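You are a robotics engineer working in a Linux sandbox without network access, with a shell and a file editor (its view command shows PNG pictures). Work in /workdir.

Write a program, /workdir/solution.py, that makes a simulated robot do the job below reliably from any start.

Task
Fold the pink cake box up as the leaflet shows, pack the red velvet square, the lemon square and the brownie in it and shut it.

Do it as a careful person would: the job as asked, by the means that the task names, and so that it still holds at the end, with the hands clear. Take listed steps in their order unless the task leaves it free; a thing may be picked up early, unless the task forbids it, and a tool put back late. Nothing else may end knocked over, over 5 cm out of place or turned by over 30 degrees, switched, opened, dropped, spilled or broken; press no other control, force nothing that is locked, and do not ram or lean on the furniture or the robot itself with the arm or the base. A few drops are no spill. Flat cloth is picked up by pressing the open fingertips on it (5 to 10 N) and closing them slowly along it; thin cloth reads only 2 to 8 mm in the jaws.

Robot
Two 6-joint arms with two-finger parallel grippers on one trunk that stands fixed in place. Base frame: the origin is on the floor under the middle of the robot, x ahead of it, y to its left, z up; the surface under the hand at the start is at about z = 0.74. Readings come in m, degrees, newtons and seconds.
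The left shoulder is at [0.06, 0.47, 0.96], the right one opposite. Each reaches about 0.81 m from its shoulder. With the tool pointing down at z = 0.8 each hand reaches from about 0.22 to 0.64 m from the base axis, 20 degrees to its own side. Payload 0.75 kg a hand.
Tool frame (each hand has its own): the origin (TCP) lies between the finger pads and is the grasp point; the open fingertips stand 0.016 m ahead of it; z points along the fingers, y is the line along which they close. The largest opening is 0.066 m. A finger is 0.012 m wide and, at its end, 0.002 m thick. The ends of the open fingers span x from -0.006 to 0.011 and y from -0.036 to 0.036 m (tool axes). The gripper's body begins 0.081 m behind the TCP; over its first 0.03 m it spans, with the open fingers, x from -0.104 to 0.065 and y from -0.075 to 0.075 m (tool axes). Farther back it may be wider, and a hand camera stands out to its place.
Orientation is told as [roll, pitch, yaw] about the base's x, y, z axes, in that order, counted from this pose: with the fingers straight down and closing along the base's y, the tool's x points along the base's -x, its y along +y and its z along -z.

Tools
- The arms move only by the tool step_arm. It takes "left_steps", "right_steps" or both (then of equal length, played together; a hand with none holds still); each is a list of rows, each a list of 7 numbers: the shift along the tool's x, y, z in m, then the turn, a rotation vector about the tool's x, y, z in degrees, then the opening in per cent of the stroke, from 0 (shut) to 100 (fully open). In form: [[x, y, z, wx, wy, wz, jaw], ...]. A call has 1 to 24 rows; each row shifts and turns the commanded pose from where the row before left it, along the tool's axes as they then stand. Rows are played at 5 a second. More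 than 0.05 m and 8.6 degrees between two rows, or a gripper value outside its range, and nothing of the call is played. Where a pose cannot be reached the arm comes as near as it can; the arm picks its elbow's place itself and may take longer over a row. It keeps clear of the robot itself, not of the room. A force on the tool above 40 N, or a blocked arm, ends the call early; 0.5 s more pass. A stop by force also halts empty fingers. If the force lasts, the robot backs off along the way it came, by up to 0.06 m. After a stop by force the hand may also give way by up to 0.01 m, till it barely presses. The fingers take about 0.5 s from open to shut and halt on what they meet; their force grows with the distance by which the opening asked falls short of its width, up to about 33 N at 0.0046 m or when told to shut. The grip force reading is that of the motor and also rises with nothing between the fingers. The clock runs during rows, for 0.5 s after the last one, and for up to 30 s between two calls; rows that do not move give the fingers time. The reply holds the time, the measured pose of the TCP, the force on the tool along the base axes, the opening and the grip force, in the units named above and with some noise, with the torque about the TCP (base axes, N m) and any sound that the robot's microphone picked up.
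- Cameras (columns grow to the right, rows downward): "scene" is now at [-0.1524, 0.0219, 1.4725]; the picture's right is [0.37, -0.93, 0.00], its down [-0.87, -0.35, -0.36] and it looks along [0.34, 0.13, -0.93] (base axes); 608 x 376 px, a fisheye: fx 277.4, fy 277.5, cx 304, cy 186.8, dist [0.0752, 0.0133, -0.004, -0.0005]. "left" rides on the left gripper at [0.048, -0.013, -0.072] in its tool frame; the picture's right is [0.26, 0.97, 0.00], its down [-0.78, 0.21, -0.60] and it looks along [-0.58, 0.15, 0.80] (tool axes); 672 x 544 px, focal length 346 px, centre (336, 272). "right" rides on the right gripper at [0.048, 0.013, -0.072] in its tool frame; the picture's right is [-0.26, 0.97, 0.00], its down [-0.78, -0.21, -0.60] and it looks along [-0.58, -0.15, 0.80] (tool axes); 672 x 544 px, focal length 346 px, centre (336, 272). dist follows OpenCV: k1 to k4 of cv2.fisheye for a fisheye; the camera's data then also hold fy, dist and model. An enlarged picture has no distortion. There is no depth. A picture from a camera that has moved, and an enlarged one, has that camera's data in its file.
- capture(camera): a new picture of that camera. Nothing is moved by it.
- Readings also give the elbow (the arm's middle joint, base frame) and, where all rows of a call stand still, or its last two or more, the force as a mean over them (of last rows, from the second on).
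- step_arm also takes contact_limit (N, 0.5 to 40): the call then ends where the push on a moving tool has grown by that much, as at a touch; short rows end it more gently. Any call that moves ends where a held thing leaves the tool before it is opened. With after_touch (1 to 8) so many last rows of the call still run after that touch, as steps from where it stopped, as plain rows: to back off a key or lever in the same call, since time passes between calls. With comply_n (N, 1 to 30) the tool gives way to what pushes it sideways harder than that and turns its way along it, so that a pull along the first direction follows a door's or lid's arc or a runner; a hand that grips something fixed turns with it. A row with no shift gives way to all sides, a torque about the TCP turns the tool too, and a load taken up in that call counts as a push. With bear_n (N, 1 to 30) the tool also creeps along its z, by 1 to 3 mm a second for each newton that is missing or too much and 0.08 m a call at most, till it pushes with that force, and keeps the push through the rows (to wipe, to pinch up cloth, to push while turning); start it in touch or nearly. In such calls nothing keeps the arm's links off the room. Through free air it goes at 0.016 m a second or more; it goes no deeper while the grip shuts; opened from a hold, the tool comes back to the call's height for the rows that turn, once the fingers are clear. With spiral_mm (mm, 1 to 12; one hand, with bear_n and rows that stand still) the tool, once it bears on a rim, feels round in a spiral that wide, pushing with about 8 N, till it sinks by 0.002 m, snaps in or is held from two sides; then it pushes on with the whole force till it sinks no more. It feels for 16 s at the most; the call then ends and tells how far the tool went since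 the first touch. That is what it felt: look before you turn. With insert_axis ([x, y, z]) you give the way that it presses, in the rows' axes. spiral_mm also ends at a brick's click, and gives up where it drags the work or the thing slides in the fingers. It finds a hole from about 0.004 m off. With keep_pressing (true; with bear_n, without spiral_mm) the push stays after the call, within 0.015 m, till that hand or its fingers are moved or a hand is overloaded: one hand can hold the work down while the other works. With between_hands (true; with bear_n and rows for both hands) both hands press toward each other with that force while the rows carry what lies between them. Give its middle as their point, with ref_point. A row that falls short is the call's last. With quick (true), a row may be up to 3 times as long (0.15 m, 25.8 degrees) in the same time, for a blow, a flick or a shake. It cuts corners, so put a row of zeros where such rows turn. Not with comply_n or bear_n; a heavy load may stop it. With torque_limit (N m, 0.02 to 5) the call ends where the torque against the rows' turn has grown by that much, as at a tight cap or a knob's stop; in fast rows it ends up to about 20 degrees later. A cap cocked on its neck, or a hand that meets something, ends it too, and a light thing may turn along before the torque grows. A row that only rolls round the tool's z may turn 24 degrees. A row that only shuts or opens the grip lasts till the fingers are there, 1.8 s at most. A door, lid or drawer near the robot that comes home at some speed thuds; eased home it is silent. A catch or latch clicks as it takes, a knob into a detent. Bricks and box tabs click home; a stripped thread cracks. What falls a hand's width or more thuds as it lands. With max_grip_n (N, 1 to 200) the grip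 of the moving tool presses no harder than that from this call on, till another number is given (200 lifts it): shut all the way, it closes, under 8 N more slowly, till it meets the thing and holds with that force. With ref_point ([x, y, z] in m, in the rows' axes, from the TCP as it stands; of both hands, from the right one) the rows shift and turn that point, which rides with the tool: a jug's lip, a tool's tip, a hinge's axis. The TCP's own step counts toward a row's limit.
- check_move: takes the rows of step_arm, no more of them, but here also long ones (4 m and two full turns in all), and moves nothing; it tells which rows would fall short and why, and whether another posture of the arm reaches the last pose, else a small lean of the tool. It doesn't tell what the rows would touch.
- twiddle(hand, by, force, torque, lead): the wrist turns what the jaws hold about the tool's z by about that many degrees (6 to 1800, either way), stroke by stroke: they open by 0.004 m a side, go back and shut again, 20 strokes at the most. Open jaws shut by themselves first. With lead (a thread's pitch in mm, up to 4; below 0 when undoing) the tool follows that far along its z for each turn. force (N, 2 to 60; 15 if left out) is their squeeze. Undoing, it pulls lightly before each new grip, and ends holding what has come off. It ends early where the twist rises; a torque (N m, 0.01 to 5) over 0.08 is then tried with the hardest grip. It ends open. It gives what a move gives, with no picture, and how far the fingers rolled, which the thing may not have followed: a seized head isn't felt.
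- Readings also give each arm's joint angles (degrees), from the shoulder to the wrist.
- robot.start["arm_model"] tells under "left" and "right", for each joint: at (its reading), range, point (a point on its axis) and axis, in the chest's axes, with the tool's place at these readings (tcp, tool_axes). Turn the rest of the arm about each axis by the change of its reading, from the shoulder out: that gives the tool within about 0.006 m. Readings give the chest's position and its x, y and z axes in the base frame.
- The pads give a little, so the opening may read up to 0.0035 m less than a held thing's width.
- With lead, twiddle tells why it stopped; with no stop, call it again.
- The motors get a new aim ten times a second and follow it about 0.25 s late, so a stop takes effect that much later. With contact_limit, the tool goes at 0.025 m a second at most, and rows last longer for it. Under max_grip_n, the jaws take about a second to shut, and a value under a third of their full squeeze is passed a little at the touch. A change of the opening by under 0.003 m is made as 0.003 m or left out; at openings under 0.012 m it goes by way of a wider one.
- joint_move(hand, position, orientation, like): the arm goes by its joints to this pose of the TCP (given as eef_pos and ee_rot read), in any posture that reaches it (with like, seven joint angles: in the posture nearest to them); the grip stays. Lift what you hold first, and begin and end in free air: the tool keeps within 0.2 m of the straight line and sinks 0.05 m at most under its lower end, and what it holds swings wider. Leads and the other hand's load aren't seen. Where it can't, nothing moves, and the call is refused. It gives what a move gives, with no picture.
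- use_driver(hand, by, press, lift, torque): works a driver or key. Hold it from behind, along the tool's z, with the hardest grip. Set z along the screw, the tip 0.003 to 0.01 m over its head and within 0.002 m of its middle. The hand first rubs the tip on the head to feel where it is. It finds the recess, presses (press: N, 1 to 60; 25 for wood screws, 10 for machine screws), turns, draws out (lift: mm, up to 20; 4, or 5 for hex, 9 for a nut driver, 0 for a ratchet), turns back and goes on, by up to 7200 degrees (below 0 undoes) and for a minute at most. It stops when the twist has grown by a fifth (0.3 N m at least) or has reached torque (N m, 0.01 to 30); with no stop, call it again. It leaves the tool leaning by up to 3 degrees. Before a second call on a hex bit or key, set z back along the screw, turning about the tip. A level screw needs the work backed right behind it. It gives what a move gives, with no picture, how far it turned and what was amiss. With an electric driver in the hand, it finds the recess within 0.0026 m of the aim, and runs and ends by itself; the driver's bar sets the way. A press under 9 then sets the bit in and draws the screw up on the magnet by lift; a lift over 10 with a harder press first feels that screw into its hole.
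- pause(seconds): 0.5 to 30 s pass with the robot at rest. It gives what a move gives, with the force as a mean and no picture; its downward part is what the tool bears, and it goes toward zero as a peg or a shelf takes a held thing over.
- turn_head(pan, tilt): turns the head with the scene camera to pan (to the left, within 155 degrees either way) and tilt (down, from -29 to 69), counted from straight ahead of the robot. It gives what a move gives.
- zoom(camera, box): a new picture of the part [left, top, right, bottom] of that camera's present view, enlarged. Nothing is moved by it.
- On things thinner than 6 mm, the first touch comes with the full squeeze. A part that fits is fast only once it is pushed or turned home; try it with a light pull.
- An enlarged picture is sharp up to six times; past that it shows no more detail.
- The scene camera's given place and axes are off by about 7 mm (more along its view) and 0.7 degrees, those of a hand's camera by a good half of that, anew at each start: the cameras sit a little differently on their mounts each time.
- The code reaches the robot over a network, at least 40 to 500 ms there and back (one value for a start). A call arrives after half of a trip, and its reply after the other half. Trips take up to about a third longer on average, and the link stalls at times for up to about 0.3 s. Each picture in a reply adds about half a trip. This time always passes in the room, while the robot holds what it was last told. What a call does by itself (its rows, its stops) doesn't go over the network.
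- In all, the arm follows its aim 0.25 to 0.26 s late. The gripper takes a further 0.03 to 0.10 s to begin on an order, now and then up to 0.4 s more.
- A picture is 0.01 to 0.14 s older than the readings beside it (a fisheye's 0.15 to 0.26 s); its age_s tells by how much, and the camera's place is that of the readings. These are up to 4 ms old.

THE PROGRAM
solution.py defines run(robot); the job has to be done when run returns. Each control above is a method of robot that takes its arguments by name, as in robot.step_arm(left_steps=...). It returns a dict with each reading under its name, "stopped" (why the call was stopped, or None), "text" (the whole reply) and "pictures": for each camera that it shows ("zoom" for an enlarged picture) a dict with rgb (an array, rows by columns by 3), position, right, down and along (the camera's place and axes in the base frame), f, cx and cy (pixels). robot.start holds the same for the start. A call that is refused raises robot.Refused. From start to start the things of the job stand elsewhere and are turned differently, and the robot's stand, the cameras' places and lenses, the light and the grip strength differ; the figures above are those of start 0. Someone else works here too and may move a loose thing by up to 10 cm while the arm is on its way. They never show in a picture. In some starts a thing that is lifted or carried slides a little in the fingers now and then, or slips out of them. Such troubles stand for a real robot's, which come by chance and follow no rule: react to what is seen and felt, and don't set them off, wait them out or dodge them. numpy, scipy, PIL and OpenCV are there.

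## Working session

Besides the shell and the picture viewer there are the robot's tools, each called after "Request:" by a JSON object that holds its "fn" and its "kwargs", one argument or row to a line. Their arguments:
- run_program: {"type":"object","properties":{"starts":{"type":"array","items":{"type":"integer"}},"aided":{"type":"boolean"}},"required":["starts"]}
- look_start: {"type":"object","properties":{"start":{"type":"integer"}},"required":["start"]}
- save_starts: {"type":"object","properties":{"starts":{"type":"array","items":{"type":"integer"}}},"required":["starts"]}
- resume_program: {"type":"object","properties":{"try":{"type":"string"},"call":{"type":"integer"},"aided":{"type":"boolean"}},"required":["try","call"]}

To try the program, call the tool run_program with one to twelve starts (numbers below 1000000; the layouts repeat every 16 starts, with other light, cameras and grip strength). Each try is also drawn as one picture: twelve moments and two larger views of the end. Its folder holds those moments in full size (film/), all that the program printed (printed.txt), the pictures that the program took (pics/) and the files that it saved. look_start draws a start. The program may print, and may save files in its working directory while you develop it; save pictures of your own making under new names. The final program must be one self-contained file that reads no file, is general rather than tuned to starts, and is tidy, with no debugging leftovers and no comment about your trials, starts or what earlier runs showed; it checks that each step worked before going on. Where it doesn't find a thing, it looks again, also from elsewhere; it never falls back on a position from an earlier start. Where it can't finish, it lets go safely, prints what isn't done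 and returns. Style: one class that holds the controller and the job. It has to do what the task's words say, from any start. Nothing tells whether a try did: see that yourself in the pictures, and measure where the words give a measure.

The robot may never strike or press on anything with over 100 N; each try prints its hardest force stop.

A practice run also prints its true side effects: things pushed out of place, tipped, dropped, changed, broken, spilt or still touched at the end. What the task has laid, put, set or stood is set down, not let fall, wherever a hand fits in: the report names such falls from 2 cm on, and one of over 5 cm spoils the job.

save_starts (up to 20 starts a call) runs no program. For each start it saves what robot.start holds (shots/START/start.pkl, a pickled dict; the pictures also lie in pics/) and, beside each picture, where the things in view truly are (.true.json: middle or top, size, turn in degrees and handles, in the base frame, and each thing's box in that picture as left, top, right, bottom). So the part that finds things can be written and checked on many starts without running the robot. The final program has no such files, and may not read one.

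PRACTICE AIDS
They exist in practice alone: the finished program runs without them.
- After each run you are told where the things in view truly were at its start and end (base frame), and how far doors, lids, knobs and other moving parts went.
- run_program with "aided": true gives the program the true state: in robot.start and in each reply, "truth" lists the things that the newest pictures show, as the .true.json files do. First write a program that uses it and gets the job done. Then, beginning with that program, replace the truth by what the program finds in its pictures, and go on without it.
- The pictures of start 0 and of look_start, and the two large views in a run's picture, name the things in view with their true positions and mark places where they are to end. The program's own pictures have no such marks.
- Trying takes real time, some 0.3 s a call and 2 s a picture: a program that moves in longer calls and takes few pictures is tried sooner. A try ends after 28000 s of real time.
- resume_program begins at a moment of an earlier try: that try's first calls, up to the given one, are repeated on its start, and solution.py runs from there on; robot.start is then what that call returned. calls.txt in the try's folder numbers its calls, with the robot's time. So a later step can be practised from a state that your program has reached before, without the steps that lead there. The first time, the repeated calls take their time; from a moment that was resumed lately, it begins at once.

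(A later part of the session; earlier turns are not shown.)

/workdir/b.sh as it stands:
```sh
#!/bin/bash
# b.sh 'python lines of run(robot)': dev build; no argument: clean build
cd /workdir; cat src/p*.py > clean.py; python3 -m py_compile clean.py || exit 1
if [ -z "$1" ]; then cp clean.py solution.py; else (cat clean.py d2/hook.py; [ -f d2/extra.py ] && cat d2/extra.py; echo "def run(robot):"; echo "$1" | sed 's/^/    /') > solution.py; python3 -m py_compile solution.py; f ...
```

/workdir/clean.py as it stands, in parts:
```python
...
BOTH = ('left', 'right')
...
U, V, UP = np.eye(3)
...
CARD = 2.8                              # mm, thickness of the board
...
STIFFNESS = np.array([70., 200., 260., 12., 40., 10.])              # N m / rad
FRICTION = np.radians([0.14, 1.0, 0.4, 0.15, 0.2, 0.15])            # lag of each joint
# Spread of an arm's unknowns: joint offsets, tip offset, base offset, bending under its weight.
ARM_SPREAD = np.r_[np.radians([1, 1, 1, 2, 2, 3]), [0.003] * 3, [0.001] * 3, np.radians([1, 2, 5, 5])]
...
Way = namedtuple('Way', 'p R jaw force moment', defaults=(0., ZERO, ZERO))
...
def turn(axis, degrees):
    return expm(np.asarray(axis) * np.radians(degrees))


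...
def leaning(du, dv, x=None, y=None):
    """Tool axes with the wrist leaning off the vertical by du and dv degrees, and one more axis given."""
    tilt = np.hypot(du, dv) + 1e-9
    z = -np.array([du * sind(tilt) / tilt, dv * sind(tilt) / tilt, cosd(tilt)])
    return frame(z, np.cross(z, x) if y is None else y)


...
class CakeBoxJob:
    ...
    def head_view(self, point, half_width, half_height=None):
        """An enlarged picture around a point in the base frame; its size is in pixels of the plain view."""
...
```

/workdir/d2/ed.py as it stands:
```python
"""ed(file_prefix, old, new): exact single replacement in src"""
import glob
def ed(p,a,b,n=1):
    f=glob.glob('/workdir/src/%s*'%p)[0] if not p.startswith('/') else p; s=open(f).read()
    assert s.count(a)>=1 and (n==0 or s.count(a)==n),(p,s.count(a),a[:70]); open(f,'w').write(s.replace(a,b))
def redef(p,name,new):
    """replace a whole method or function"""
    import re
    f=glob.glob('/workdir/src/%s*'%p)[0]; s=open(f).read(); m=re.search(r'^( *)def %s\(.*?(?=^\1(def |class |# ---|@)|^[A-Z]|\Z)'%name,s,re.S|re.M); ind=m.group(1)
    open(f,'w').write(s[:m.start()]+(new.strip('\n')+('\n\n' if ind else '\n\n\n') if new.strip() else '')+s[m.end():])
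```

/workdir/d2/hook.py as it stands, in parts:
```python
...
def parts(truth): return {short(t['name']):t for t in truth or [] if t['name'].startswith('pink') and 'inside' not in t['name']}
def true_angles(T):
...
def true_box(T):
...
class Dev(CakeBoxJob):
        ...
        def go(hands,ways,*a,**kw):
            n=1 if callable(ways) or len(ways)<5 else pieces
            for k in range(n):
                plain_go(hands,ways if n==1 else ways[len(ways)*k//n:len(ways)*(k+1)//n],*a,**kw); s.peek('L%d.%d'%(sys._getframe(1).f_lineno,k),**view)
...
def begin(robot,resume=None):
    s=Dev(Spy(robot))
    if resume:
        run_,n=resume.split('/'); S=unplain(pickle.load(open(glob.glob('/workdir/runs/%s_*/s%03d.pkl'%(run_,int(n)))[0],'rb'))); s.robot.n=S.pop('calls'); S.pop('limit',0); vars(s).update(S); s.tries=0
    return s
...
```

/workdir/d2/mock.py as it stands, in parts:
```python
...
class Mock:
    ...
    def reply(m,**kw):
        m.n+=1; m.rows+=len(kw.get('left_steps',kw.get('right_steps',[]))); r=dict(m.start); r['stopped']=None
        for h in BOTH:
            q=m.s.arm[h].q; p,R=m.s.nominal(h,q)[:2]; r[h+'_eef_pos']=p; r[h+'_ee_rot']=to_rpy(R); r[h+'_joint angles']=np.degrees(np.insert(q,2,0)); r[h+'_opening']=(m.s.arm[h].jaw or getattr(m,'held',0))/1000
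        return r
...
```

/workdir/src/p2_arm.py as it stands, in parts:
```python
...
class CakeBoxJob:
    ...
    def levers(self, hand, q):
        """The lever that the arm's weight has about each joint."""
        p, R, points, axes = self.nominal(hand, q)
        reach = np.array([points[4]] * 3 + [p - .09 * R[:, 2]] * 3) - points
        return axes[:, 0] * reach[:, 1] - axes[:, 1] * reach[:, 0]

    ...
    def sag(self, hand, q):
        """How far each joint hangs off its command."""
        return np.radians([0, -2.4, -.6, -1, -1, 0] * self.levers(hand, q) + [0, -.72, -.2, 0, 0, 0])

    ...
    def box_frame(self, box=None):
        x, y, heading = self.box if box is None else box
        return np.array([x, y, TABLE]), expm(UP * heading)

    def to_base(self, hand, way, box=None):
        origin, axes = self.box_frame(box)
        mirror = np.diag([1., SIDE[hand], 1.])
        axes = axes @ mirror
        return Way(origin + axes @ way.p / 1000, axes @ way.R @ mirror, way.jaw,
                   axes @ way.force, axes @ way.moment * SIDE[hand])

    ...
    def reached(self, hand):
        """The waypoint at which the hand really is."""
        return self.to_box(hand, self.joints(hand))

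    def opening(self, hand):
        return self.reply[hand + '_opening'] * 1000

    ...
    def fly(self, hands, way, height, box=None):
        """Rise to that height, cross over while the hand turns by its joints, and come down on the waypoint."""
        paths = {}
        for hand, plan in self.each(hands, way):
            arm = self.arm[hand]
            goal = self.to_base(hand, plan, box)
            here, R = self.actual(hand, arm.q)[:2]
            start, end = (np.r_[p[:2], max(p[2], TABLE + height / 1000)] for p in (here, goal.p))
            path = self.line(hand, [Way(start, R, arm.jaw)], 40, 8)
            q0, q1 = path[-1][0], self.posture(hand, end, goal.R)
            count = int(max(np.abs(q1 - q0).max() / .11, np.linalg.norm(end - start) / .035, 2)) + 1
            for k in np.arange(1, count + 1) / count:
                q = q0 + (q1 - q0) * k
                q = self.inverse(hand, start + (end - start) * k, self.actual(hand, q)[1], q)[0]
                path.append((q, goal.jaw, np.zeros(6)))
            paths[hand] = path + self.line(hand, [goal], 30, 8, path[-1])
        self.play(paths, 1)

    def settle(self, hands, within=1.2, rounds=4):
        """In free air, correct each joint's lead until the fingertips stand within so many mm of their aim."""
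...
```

```bash
cd /workdir && cat > /tmp/e.py <<'EOF'
exec(open('d2/ed.py').read())
ed('p2',"np.radians([0, -2.4, -.6, -1, -1, 0] * self.levers(hand, q) + [0, -.72, -.2, 0, 0, 0])","-SAG * self.levers(hand, q)")
ed('p1',"FRICTION = np.radians([0.14, 1.0, 0.4, 0.15, 0.2, 0.15])            # lag of each joint\n","FRICTION = np.radians([0.14, 0.9, 0.37, 0.14, 0.2, 0.15])           # lag of each joint\nSAG = np.radians([0, 2.66, 1.45, 4.5, 2.6, 0])                      # for a metre of the weight's lever\n")
ed('p2',"            goal = self.to_base(hand, plan, box)\n","            arm.lead = {1: FRICTION, -1: -FRICTION}\n            goal = self.to_base(hand, plan, box)\n")
EOF
python3 /tmp/e.py; cat > d2/extra.py <<'EOF'
def tips(s,h,out):
    w=s.reached(h); y=w.R[:,1]*np.sign(w.R[:,1]@out); o=s.opening(h); c=4.9*abs(w.R[2,0])
    return w.p+y*o/2-c*UP, w.p-y*o/2-c*UP, np.degrees(np.arcsin(y[2]))
def show(s,tag,out,hands=BOTH,truth=True):
    if truth: o,R=s.box_frame(); s.head_view(o,64); T=parts(s.robot.truth); TA=true_angles(T)
    print(tag,s.robot.note,*['| out %.1f,%.1f heel %.1f,%.1f r%.1f o%.1f g%.0f F%d,%d,%d'%(a@out,a[2],b@out,b[2],r,s.opening(h),s.reply[h+'_grip_force'],*s.reply[h+'_ft_force']) for h in hands for a,b,r in[tips(s,h,out)]],
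      '| F%.1f du%.1f'%(TA.get('front',-9),(true_box(T)+s.off-s.box)[0]*1e3 if 'base' in T else 99) if truth else ''); s.robot.note=''
def test(s):
    out=-U; hinge=np.cross(out,UP); R=leaning(0,18,y=U); edge=np.array([-102,95,4.9*abs(R[2,0])]); span=66; dz={h:0 for h in BOTH}; dr=dict(dz)
    def at(h,gap,z,roll,press=0,share=.5,jaw=66,w=66):
        Q=turn(hinge,roll-dr[h]); half=Q@out*w/2; T=turn(hinge,roll)@out*w/2
        return Way(edge+out*gap+(z+dz[h])*UP-T,Q@R,jaw,-press*UP,np.cross(half,-(2*share-1)*press*UP)/1000)
    s.fly(BOTH,lambda h:at(h,6,7,-7),85); s.settle(BOTH,.8); show(s,'hover',out)
    s.go(BOTH,lambda h:[at(h,6,0,-7),at(h,6,0,-7,8,1)],step=2,hold=2); show(s,'outer',out,truth=False); e1={h:tips(s,h,out)[0][2] for h in BOTH}
    s.go(BOTH,lambda h:[at(h,6,3,-7),at(h,6,9,2),at(h,6,5.1,2),at(h,6,5.1,2,8,0)],step=2,hold=2); show(s,'heel',out,truth=False); e2={h:tips(s,h,out)[1][2]-CARD for h in BOTH}
    for h in BOTH: dz[h]=e1[h]; dr[h]=np.degrees((e2[h]-e1[h])/66)
    print(dz,dr)
    s.go(BOTH,lambda h:[at(h,6,9,2),at(h,6,4,-6),at(h,6,.7,-6),at(h,-7,.7,-6)],step=2,hold=1); show(s,'nudged',out)
    g={h:tips(s,h,out)[0]@out-102 for h in BOTH}
    s.go(BOTH,lambda h:[at(h,g[h],0,-2.4,3),at(h,g[h],0,-2.4,16,.25)],step=2,ang=2,hold=2); show(s,'press',out)
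    for j in(62,58):
        s.go(BOTH,lambda h:[at(h,g[h],0,-2.4,16,.25,j)],hold=3); show(s,'jaw%d'%j,out)
    def roll(h,a,j):
        Q=turn(hinge,a-2.4-dr[h]); w=s.opening(h); T=turn(hinge,a-2.4)@out*w/2; b=tips(s,h,out)[1]@out-102
        return Way(edge+out*b+(CARD+dz[h])*UP+T,Q@R,j,-16*UP,np.cross(T,(16+7*min(1,a/15))*UP)/1000)
    for a,j in((3,58),(6,58),(10,55),(14,55),(18,55),(22,52),(26,52),(32,52)):
        s.go(BOTH,lambda h:[roll(h,a,j)],ang=2,hold=1); show(s,'a%d'%a,out)
        if max(map(s.opening,BOTH))<j+.5: break
EOF
./b.sh "s=begin(robot,'061_start13/80'.replace('_start13','_start13')); test(s)"; sed -i "s#glob.glob('/workdir/runs/%s_\*/s%03d.pkl'%(run_,int(n)))#glob.glob('/workdir/runs/%s/s%03d.pkl'%(run_+'_*'*('_' not in run_),int(n)))#" d2/hook.py; ./b.sh "s=begin(robot,'061_start13/80'); test(s)"
```

```text
(no output)
```

Request:
{"fn": "resume_program", "kwargs": {
  "try": "061_start13",
  "call": 80,
  "aided": true
}}

```text
start 13: the program ran to its end; ended at 159 s after 24 calls; force stops 0; side effects: cake box is still touched; cake box front is still touched; picture: runs/062_start13/film.png
truly, at the start (base frame, m): pink cake box middle [0.347, 0.011, 0.741], turned -114.0 degrees; red velvet square middle [0.294, 0.311, 0.755], turned -76.0 degrees; pink cake box inside top [0.35, 0.009, 0.743], turned -114.0 degrees; lemon square middle [0.469, 0.316, 0.754], turned 116.0 degrees; brownie middle [0.552, -0.286, 0.752], turned 126.0 degrees; pink cake box right front ear middle [0.231, -0.073, 0.741], turned to -0.0 degrees (shut 90.0, open 0.0); pink cake box right outer wall middle [0.291, -0.115, 0.741], turned to -0.0 degrees (shut 90.0, open 0.0); pink cake box right wall top middle [0.278, -0.144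, 0.741], turned to -0.0 degrees (shut 90.0, open 0.0); pink cake box front wall middle [0.28, 0.041, 0.741], turned to -0.0 degrees (shut 90.0, open 0.0); pink cake box right back ear middle [0.361, -0.131, 0.741], turned to 0.0 degrees (shut 90.0, open 0.0); pink cake box right inner wall middle [0.265, -0.173, 0.741], turned to 0.0 degrees (shut 90.0, open 0.0); pink cake box back wall middle [0.413, -0.019, 0.741], turned to -0.0 degrees (shut 90.0, open 0.0); pink cake box left wall top middle [0.416, 0.166, 0.741], turned to -0.0 degrees (shut 90.0, open 0.0); pink cake box left front ear middle [0.332, 0.153, 0.741], turned to -0.0 degrees (shut 90.0, open 0.0); pink cake box left inner wall middle [0.429, 0.195, 0.741], turned to -0.0 degrees (shut 90.0, open 0.0); pink cake box left outer wall middle [0.403, 0.137, 0.741], turned to -0.0 degrees (shut 90.0, open 0.0)
truly, at the end (base frame, m): pink cake box middle [0.379, 0.003, 0.742], turned -92.0 degrees; red velvet square middle [0.294, 0.311, 0.755], turned -76.0 degrees; pink cake box inside top [0.383, 0.003, 0.743], turned -92.0 degrees; lemon square middle [0.469, 0.316, 0.754], turned 116.0 degrees; pink cake box left front ear middle [0.312, 0.129, 0.742], turned to 0.2 degrees (shut 90.0, open 0.0); pink cake box right front ear middle [0.303, -0.118, 0.742], turned to 0.0 degrees (shut 90.0, open 0.0); pink cake box left outer wall middle [0.383, 0.14, 0.742], turned to 0.0 degrees (shut 90.0, open 0.0); pink cake box right outer wall middle [0.374, -0.134, 0.742], turned to 0.0 degrees (shut 90.0, open 0.0); pink cake box left wall top middle [0.385, 0.173, 0.742], turned to -0.0 degrees (shut 90.0, open 0.0); pink cake box right wall top middle [0.373, -0.167, 0.742], turned to -0.0 degrees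 (shut 90.0, open 0.0); pink cake box front wall middle [0.306, 0.006, 0.742], turned to 0.4 degrees (shut 90.0, open 0.0); pink cake box left inner wall middle [0.386, 0.204, 0.742], turned to -0.0 degrees (shut 90.0, open 0.0); pink cake box right inner wall middle [0.372, -0.198, 0.742], turned to -0.0 degrees (shut 90.0, open 0.0); pink cake box left back ear middle [0.454, 0.124, 0.742], turned to 0.0 degrees (shut 90.0, open 0.0); pink cake box right back ear middle [0.446, -0.123, 0.742], turned to 0.2 degrees (shut 90.0, open 0.0); pink cake box back wall middle [0.452, 0.001, 0.742], turned to -0.0 degrees (shut 90.0, open 0.0)
truly, parts that move: pink cake box right front ear turns from 90 (shut) to 0 (open) degrees: -0 at the start, -0 to -0 on the way, 0 at the end; pink cake box right outer wall turns from 90 (shut) to 0 (open) degrees: -0 at the start, -0 to -0 on the way, 0 at the end; pink cake box right wall top turns from 90 (shut) to 0 (open) degrees: -0 at the start, -0 to -0 on the way, -0 at the end; pink cake box front wall turns from 90 (shut) to 0 (open) degrees: -0 at the start, -0 to 3.6 on the way, 0.4 at the end; pink cake box right back ear turns from 90 (shut) to 0 (open) degrees: 0 at the start, 0 to 0.2 on the way, 0.2 at the end; pink cake box right inner wall turns from 90 (shut) to 0 (open) degrees: 0 at the start, 0 to 0 on the way, -0 at the end; pink cake box back wall turns from 90 (shut) to 0 (open) degrees: -0 at the start, -0 to -0 on the way, -0 at the end; pink cake box left wall top turns from 90 (shut) to 0 (open) degrees: -0 at the start, -0 to -0 on the way, -0 at the end
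hover  | out 106.9,6.8 heel 41.5,15.1 r-7.2 o65.9 g0 F6,-7,-7 | out 107.0,7.0 heel 41.9,14.8 r-6.8 o65.5 g0 F-2,-4,3 | F0.0 du-0.3
outer  | out 109.0,-0.7 heel 43.6,7.4 r-7.0 o65.9 g0 F2,-4,16 | out 107.0,-0.8 heel 42.0,7.1 r-6.9 o65.5 g0 F-5,-7,13 
heel  | out 107.1,3.8 heel 41.3,1.5 r2.0 o65.9 g0 F0,0,11 | out 108.2,4.1 heel 43.2,1.9 r2.0 o65.1 g0 F-6,-7,12 
{'left': np.float64(-0.6730929761940911), 'right': np.float64(-0.7876856253682858)} {'left': np.float64(-0.5629438834555297), 'right': np.float64(-0.14086817449956152)}
nudged  | out 95.8,0.2 heel 30.1,6.1 r-5.1 o65.9 g0 F-8,8,4 | out 96.2,-0.8 heel 31.0,5.6 r-5.6 o65.5 g0 F-7,-8,4 | F-0.0 du5.2
press  | out 97.3,-0.3 heel 31.5,1.8 r-1.8 o65.9 g0 F-5,6,20 | out 96.6,-1.0 heel 30.8,1.7 r-2.4 o65.9 g0 F0,0,17 | F0.0 du5.2
jaw62  | out 95.5,-0.4 heel 31.9,1.6 r-1.8 o63.6 g4 F-4,5,21 | out 95.6,-0.9 heel 31.3,1.8 r-2.4 o64.4 g6 F-1,-1,18 | F0.0 du5.0
jaw58  | out 95.2,-0.3 heel 32.1,1.6 r-1.8 o63.2 g13 F-1,3,22 | out 95.5,-0.7 heel 31.2,1.8 r-2.2 o64.4 g12 F0,-2,20 | F0.1 du4.9
a3  | out 95.5,3.0 heel 35.0,1.5 r1.5 o60.5 g5 F-5,4,17 | out 95.7,2.9 heel 35.6,1.9 r1.0 o60.1 g6 F-3,-3,18 | F3.6 du4.8
a6  | out 94.1,5.5 heel 35.4,1.5 r3.9 o58.9 g1 F-2,2,18 | out 95.4,6.2 heel 36.6,2.1 r4.0 o58.9 g1 F-1,-1,19 | F0.7 du4.4
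a10  | out 91.3,8.4 heel 36.0,1.3 r7.3 o55.8 g1 F-4,1,17 | out 93.8,9.2 heel 38.9,1.8 r7.8 o55.4 g0 F-4,-3,20 | F0.7 du4.2
a14  | out 90.0,12.1 heel 36.0,1.3 r11.4 o55.0 g0 F-6,5,20 | out 93.6,12.1 heel 39.7,1.2 r11.4 o55.0 g0 F-6,-4,21 | F0.4 du4.2
```

```bash
cd /workdir && python3 - <<'EOF'
s=open('d2/extra.py').read()
s=s[:s.index('def test')]+'''def test(s,P=20,A=5):
    out=-U; hinge=np.cross(out,UP); R=leaning(0,18,y=U); edge=np.array([-102,95,4.9*abs(R[2,0])]); span=66
    def at(gap,z,roll,press=0,share=.5,jaw=66,w=66,push=0):
        Q=turn(hinge,roll); T=Q@out*w/2
        return Way(edge+out*gap+z*UP-T,Q@R,jaw,-press*UP-push*out,np.cross(T,-(2*share-1)*press*UP)/1000)
    s.fly(BOTH,at(6,7,-7),85); s.settle(BOTH,.8)
    s.go(BOTH,[at(6,0,-6),at(-7,0,-6)],step=2,hold=1); show(s,'nudged',out)
    g={h:tips(s,h,out)[0]@out-102 for h in BOTH}
    s.go(BOTH,lambda h:[at(g[h],-1,-2.4,3),at(g[h],-1,-2.4,P,.2,push=A)],step=2,ang=2,hold=2); show(s,'press',out)
    b={h:tips(s,h,out)[1]@out-102 for h in BOTH}
    s.go(BOTH,lambda h:[at(g[h],-1,-2.4,P,.2,57,push=A)],hold=3); show(s,'jaw',out)
    def roll(h,a,j):
        Q=turn(hinge,a-2.4); w=s.opening(h); T=Q@out*w/2
        return Way(edge+out*b[h]+(CARD-1)*UP+T,Q@R,j,-P*UP-A*out,np.cross(T,(P+7*min(1,a/15))*UP)/1000)
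    for a,j in((4,57),(8,54),(12,54),(16,51),(20,51),(24,48),(28,48),(34,48)):
        s.go(BOTH,lambda h:[roll(h,a,j)],ang=2,hold=1); show(s,'a%d'%a,out)
        if max(map(s.opening,BOTH))<j+1: break
'''
s=s.replace("' | out","' | o").replace("'| out %.1f,%.1f heel %.1f,%.1f r%.1f o%.1f g%.0f F%d,%d,%d'%(a@out,a[2],","'| out %.1f,%.1f,v%.0f heel %.1f,%.1f r%.0f o%.1f g%.0f F%d,%d,%d'%(a@out,a[2],a@np.cross(out,UP),")
open('d2/extra.py','w').write(s)
EOF
./b.sh "s=begin(robot,'061_start13/80'); test(s)"
```

```text
(no output)
```

Request:
{"fn": "resume_program", "kwargs": {
  "try": "061_start13",
  "call": 80,
  "aided": true
}}

```text
start 13: the program crashed; ended at 153 s after 20 calls; force stops 1, the hardest at 40 N; side effects: none; picture: runs/063_start13/film.png
truly, at the start (base frame, m): pink cake box middle [0.347, 0.011, 0.741], turned -114.0 degrees; red velvet square middle [0.294, 0.311, 0.755], turned -76.0 degrees; pink cake box inside top [0.35, 0.009, 0.743], turned -114.0 degrees; lemon square middle [0.469, 0.316, 0.754], turned 116.0 degrees; brownie middle [0.552, -0.286, 0.752], turned 126.0 degrees; pink cake box right front ear middle [0.231, -0.073, 0.741], turned to -0.0 degrees (shut 90.0, open 0.0); pink cake box right outer wall middle [0.291, -0.115, 0.741], turned to -0.0 degrees (shut 90.0, open 0.0); pink cake box right wall top middle [0.278, -0.144, 0.741], turned to -0.0 degrees (shut 90.0, open 0.0); pink cake box front wall middle [0.28, 0.041, 0.741], turned to -0.0 degrees (shut 90.0, open 0.0); pink cake box right back ear middle [0.361, -0.131, 0.741], turned to 0.0 degrees (shut 90.0, open 0.0); pink cake box right inner wall middle [0.265, -0.173, 0.741], turned to 0.0 degrees (shut 90.0, open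 0.0); pink cake box back wall middle [0.413, -0.019, 0.741], turned to -0.0 degrees (shut 90.0, open 0.0); pink cake box left wall top middle [0.416, 0.166, 0.741], turned to -0.0 degrees (shut 90.0, open 0.0); pink cake box left front ear middle [0.332, 0.153, 0.741], turned to -0.0 degrees (shut 90.0, open 0.0); pink cake box left inner wall middle [0.429, 0.195, 0.741], turned to -0.0 degrees (shut 90.0, open 0.0); pink cake box left outer wall middle [0.403, 0.137, 0.741], turned to -0.0 degrees (shut 90.0, open 0.0)
truly, at the end (base frame, m): pink cake box middle [0.385, 0.003, 0.742], turned -92.0 degrees; red velvet square middle [0.294, 0.311, 0.755], turned -76.0 degrees; pink cake box inside top [0.389, 0.003, 0.743], turned -92.0 degrees; lemon square middle [0.469, 0.316, 0.754], turned 116.0 degrees; pink cake box left front ear middle [0.317, 0.129, 0.742], turned to 0.2 degrees (shut 90.0, open 0.0); pink cake box right front ear middle [0.31, -0.119, 0.742], turned to 0.0 degrees (shut 90.0, open 0.0); pink cake box right outer wall middle [0.381, -0.134, 0.742], turned to 0.0 degrees (shut 90.0, open 0.0); pink cake box left outer wall middle [0.388, 0.141, 0.742], turned to 0.0 degrees (shut 90.0, open 0.0); pink cake box right wall top middle [0.38, -0.167, 0.742], turned to 0.0 degrees (shut 90.0, open 0.0); pink cake box left wall top middle [0.389, 0.173, 0.742], turned to 0.0 degrees (shut 90.0, open 0.0); pink cake box front wall middle [0.312, 0.005, 0.742], turned to 0.0 degrees (shut 90.0, open 0.0); pink cake box right inner wall middle [0.379, -0.198, 0.742], turned to -0.0 degrees (shut 90.0, open 0.0); pink cake box left inner wall middle [0.39, 0.204, 0.742], turned to -0.0 degrees (shut 90.0, open 0.0); pink cake box right back ear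 middle [0.453, -0.123, 0.742], turned to 0.2 degrees (shut 90.0, open 0.0); pink cake box left back ear middle [0.459, 0.125, 0.742], turned to 0.0 degrees (shut 90.0, open 0.0); pink cake box back wall middle [0.458, 0.001, 0.742], turned to -0.0 degrees (shut 90.0, open 0.0)
truly, parts that move: pink cake box right front ear turns from 90 (shut) to 0 (open) degrees: -0 at the start, -0 to -0 on the way, 0 at the end; pink cake box right outer wall turns from 90 (shut) to 0 (open) degrees: -0 at the start, -0 to -0 on the way, 0 at the end; pink cake box right wall top turns from 90 (shut) to 0 (open) degrees: -0 at the start, -0 to -0 on the way, 0 at the end; pink cake box front wall turns from 90 (shut) to 0 (open) degrees: -0 at the start, -0 to 11.7 on the way, 0 at the end; pink cake box right back ear turns from 90 (shut) to 0 (open) degrees: 0 at the start, 0 to 0.2 on the way, 0.2 at the end; pink cake box right inner wall turns from 90 (shut) to 0 (open) degrees: 0 at the start, 0 to 0 on the way, -0 at the end; pink cake box back wall turns from 90 (shut) to 0 (open) degrees: -0 at the start, -0 to -0 on the way, -0 at the end; pink cake box left wall top turns from 90 (shut) to 0 (open) degrees: -0 at the start, -0 to -0 on the way, 0 at the end
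nudged  | out 95.3,0.9,v96 heel 29.7,7.5 r-6 o65.9 g0 F-8,9,4 | out 95.2,0.3,v95 heel 30.1,7.1 r-6 o65.5 g0 F-7,-7,3 | F-0.0 du5.7
press  | out 95.8,-1.2,v96 heel 29.9,1.3 r-2 o65.9 g0 F-14,0,22 | out 93.9,-1.1,v96 heel 28.5,1.7 r-2 o65.5 g0 F-12,2,26 | F0.0 du6.3
jaw  | out 92.9,-1.1,v97 heel 29.8,1.5 r-2 o63.2 g13 F-10,-2,25 | out 92.6,-1.2,v97 heel 28.2,1.6 r-3 o64.4 g12 F-11,3,26 | F0.0 du7.3
a4  | out 92.6,2.7,v98 heel 29.4,1.4 r1 o63.2 g13 F-17,1,22 | out 92.5,2.9,v97 heel 28.1,1.7 r1 o64.4 g12 F-14,0,24 | F4.0 du7.3
a8  | out 92.2,6.6,v98 heel 29.3,1.3 r5 o63.2 g11 F-15,-1,21 | out 91.8,6.9,v97 heel 28.0,1.7 r5 o64.0 g12 F-14,1,22 | F7.9 du7.6
a12  | out 90.5,10.3,v98 heel 28.3,1.2 r8 o62.8 g13 F-17,-2,21 | out 90.1,10.9,v97 heel 26.8,1.7 r8 o64.0 g12 F-16,0,24 | F11.7 du8.5
Traceback (most recent call last):
  File "solution.py", line 1392, in run
    s=begin(robot,'061_start13/80'); test(s)
                                     ~~~~^^^
  File "solution.py", line 1389, in test
    s.go(BOTH,lambda h:[roll(h,a,j)],ang=2,hold=1); show(s,'a%d'%a,out)
    ~~~~^^^^^^^^^^^^^^^^^^^^^^^^^^^^^^^^^^^^^^^^^^
  File "solution.py", line 511, in go
    self.play({hand: self.line(hand, [self.to_base(hand, way) for way in plan], step, ang)
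    ~~~~~~~~~^^^^^^^^^^^^^^^^^^^^^^^^^^^^^^^^^^^^^^^^^^^^^^^^^^^^^^^^^^^^^^^^^^^^^^^^^^^^^
  File "solution.py", line 1300, in play
    super().play(paths,hold,**kw)
    ~~~~~~~~~~~~^^^^^^^^^^^^^^^^^
  File "solution.py", line 484, in play
    raise Trouble('the arm was stopped: ' + why)
<run_path>.Trouble: the arm was stopped: stopped in row 3 (left hand): the force on the tool passed its limit at 40 N (the readings are from after the stop); the commanded pose is now the measured one
```

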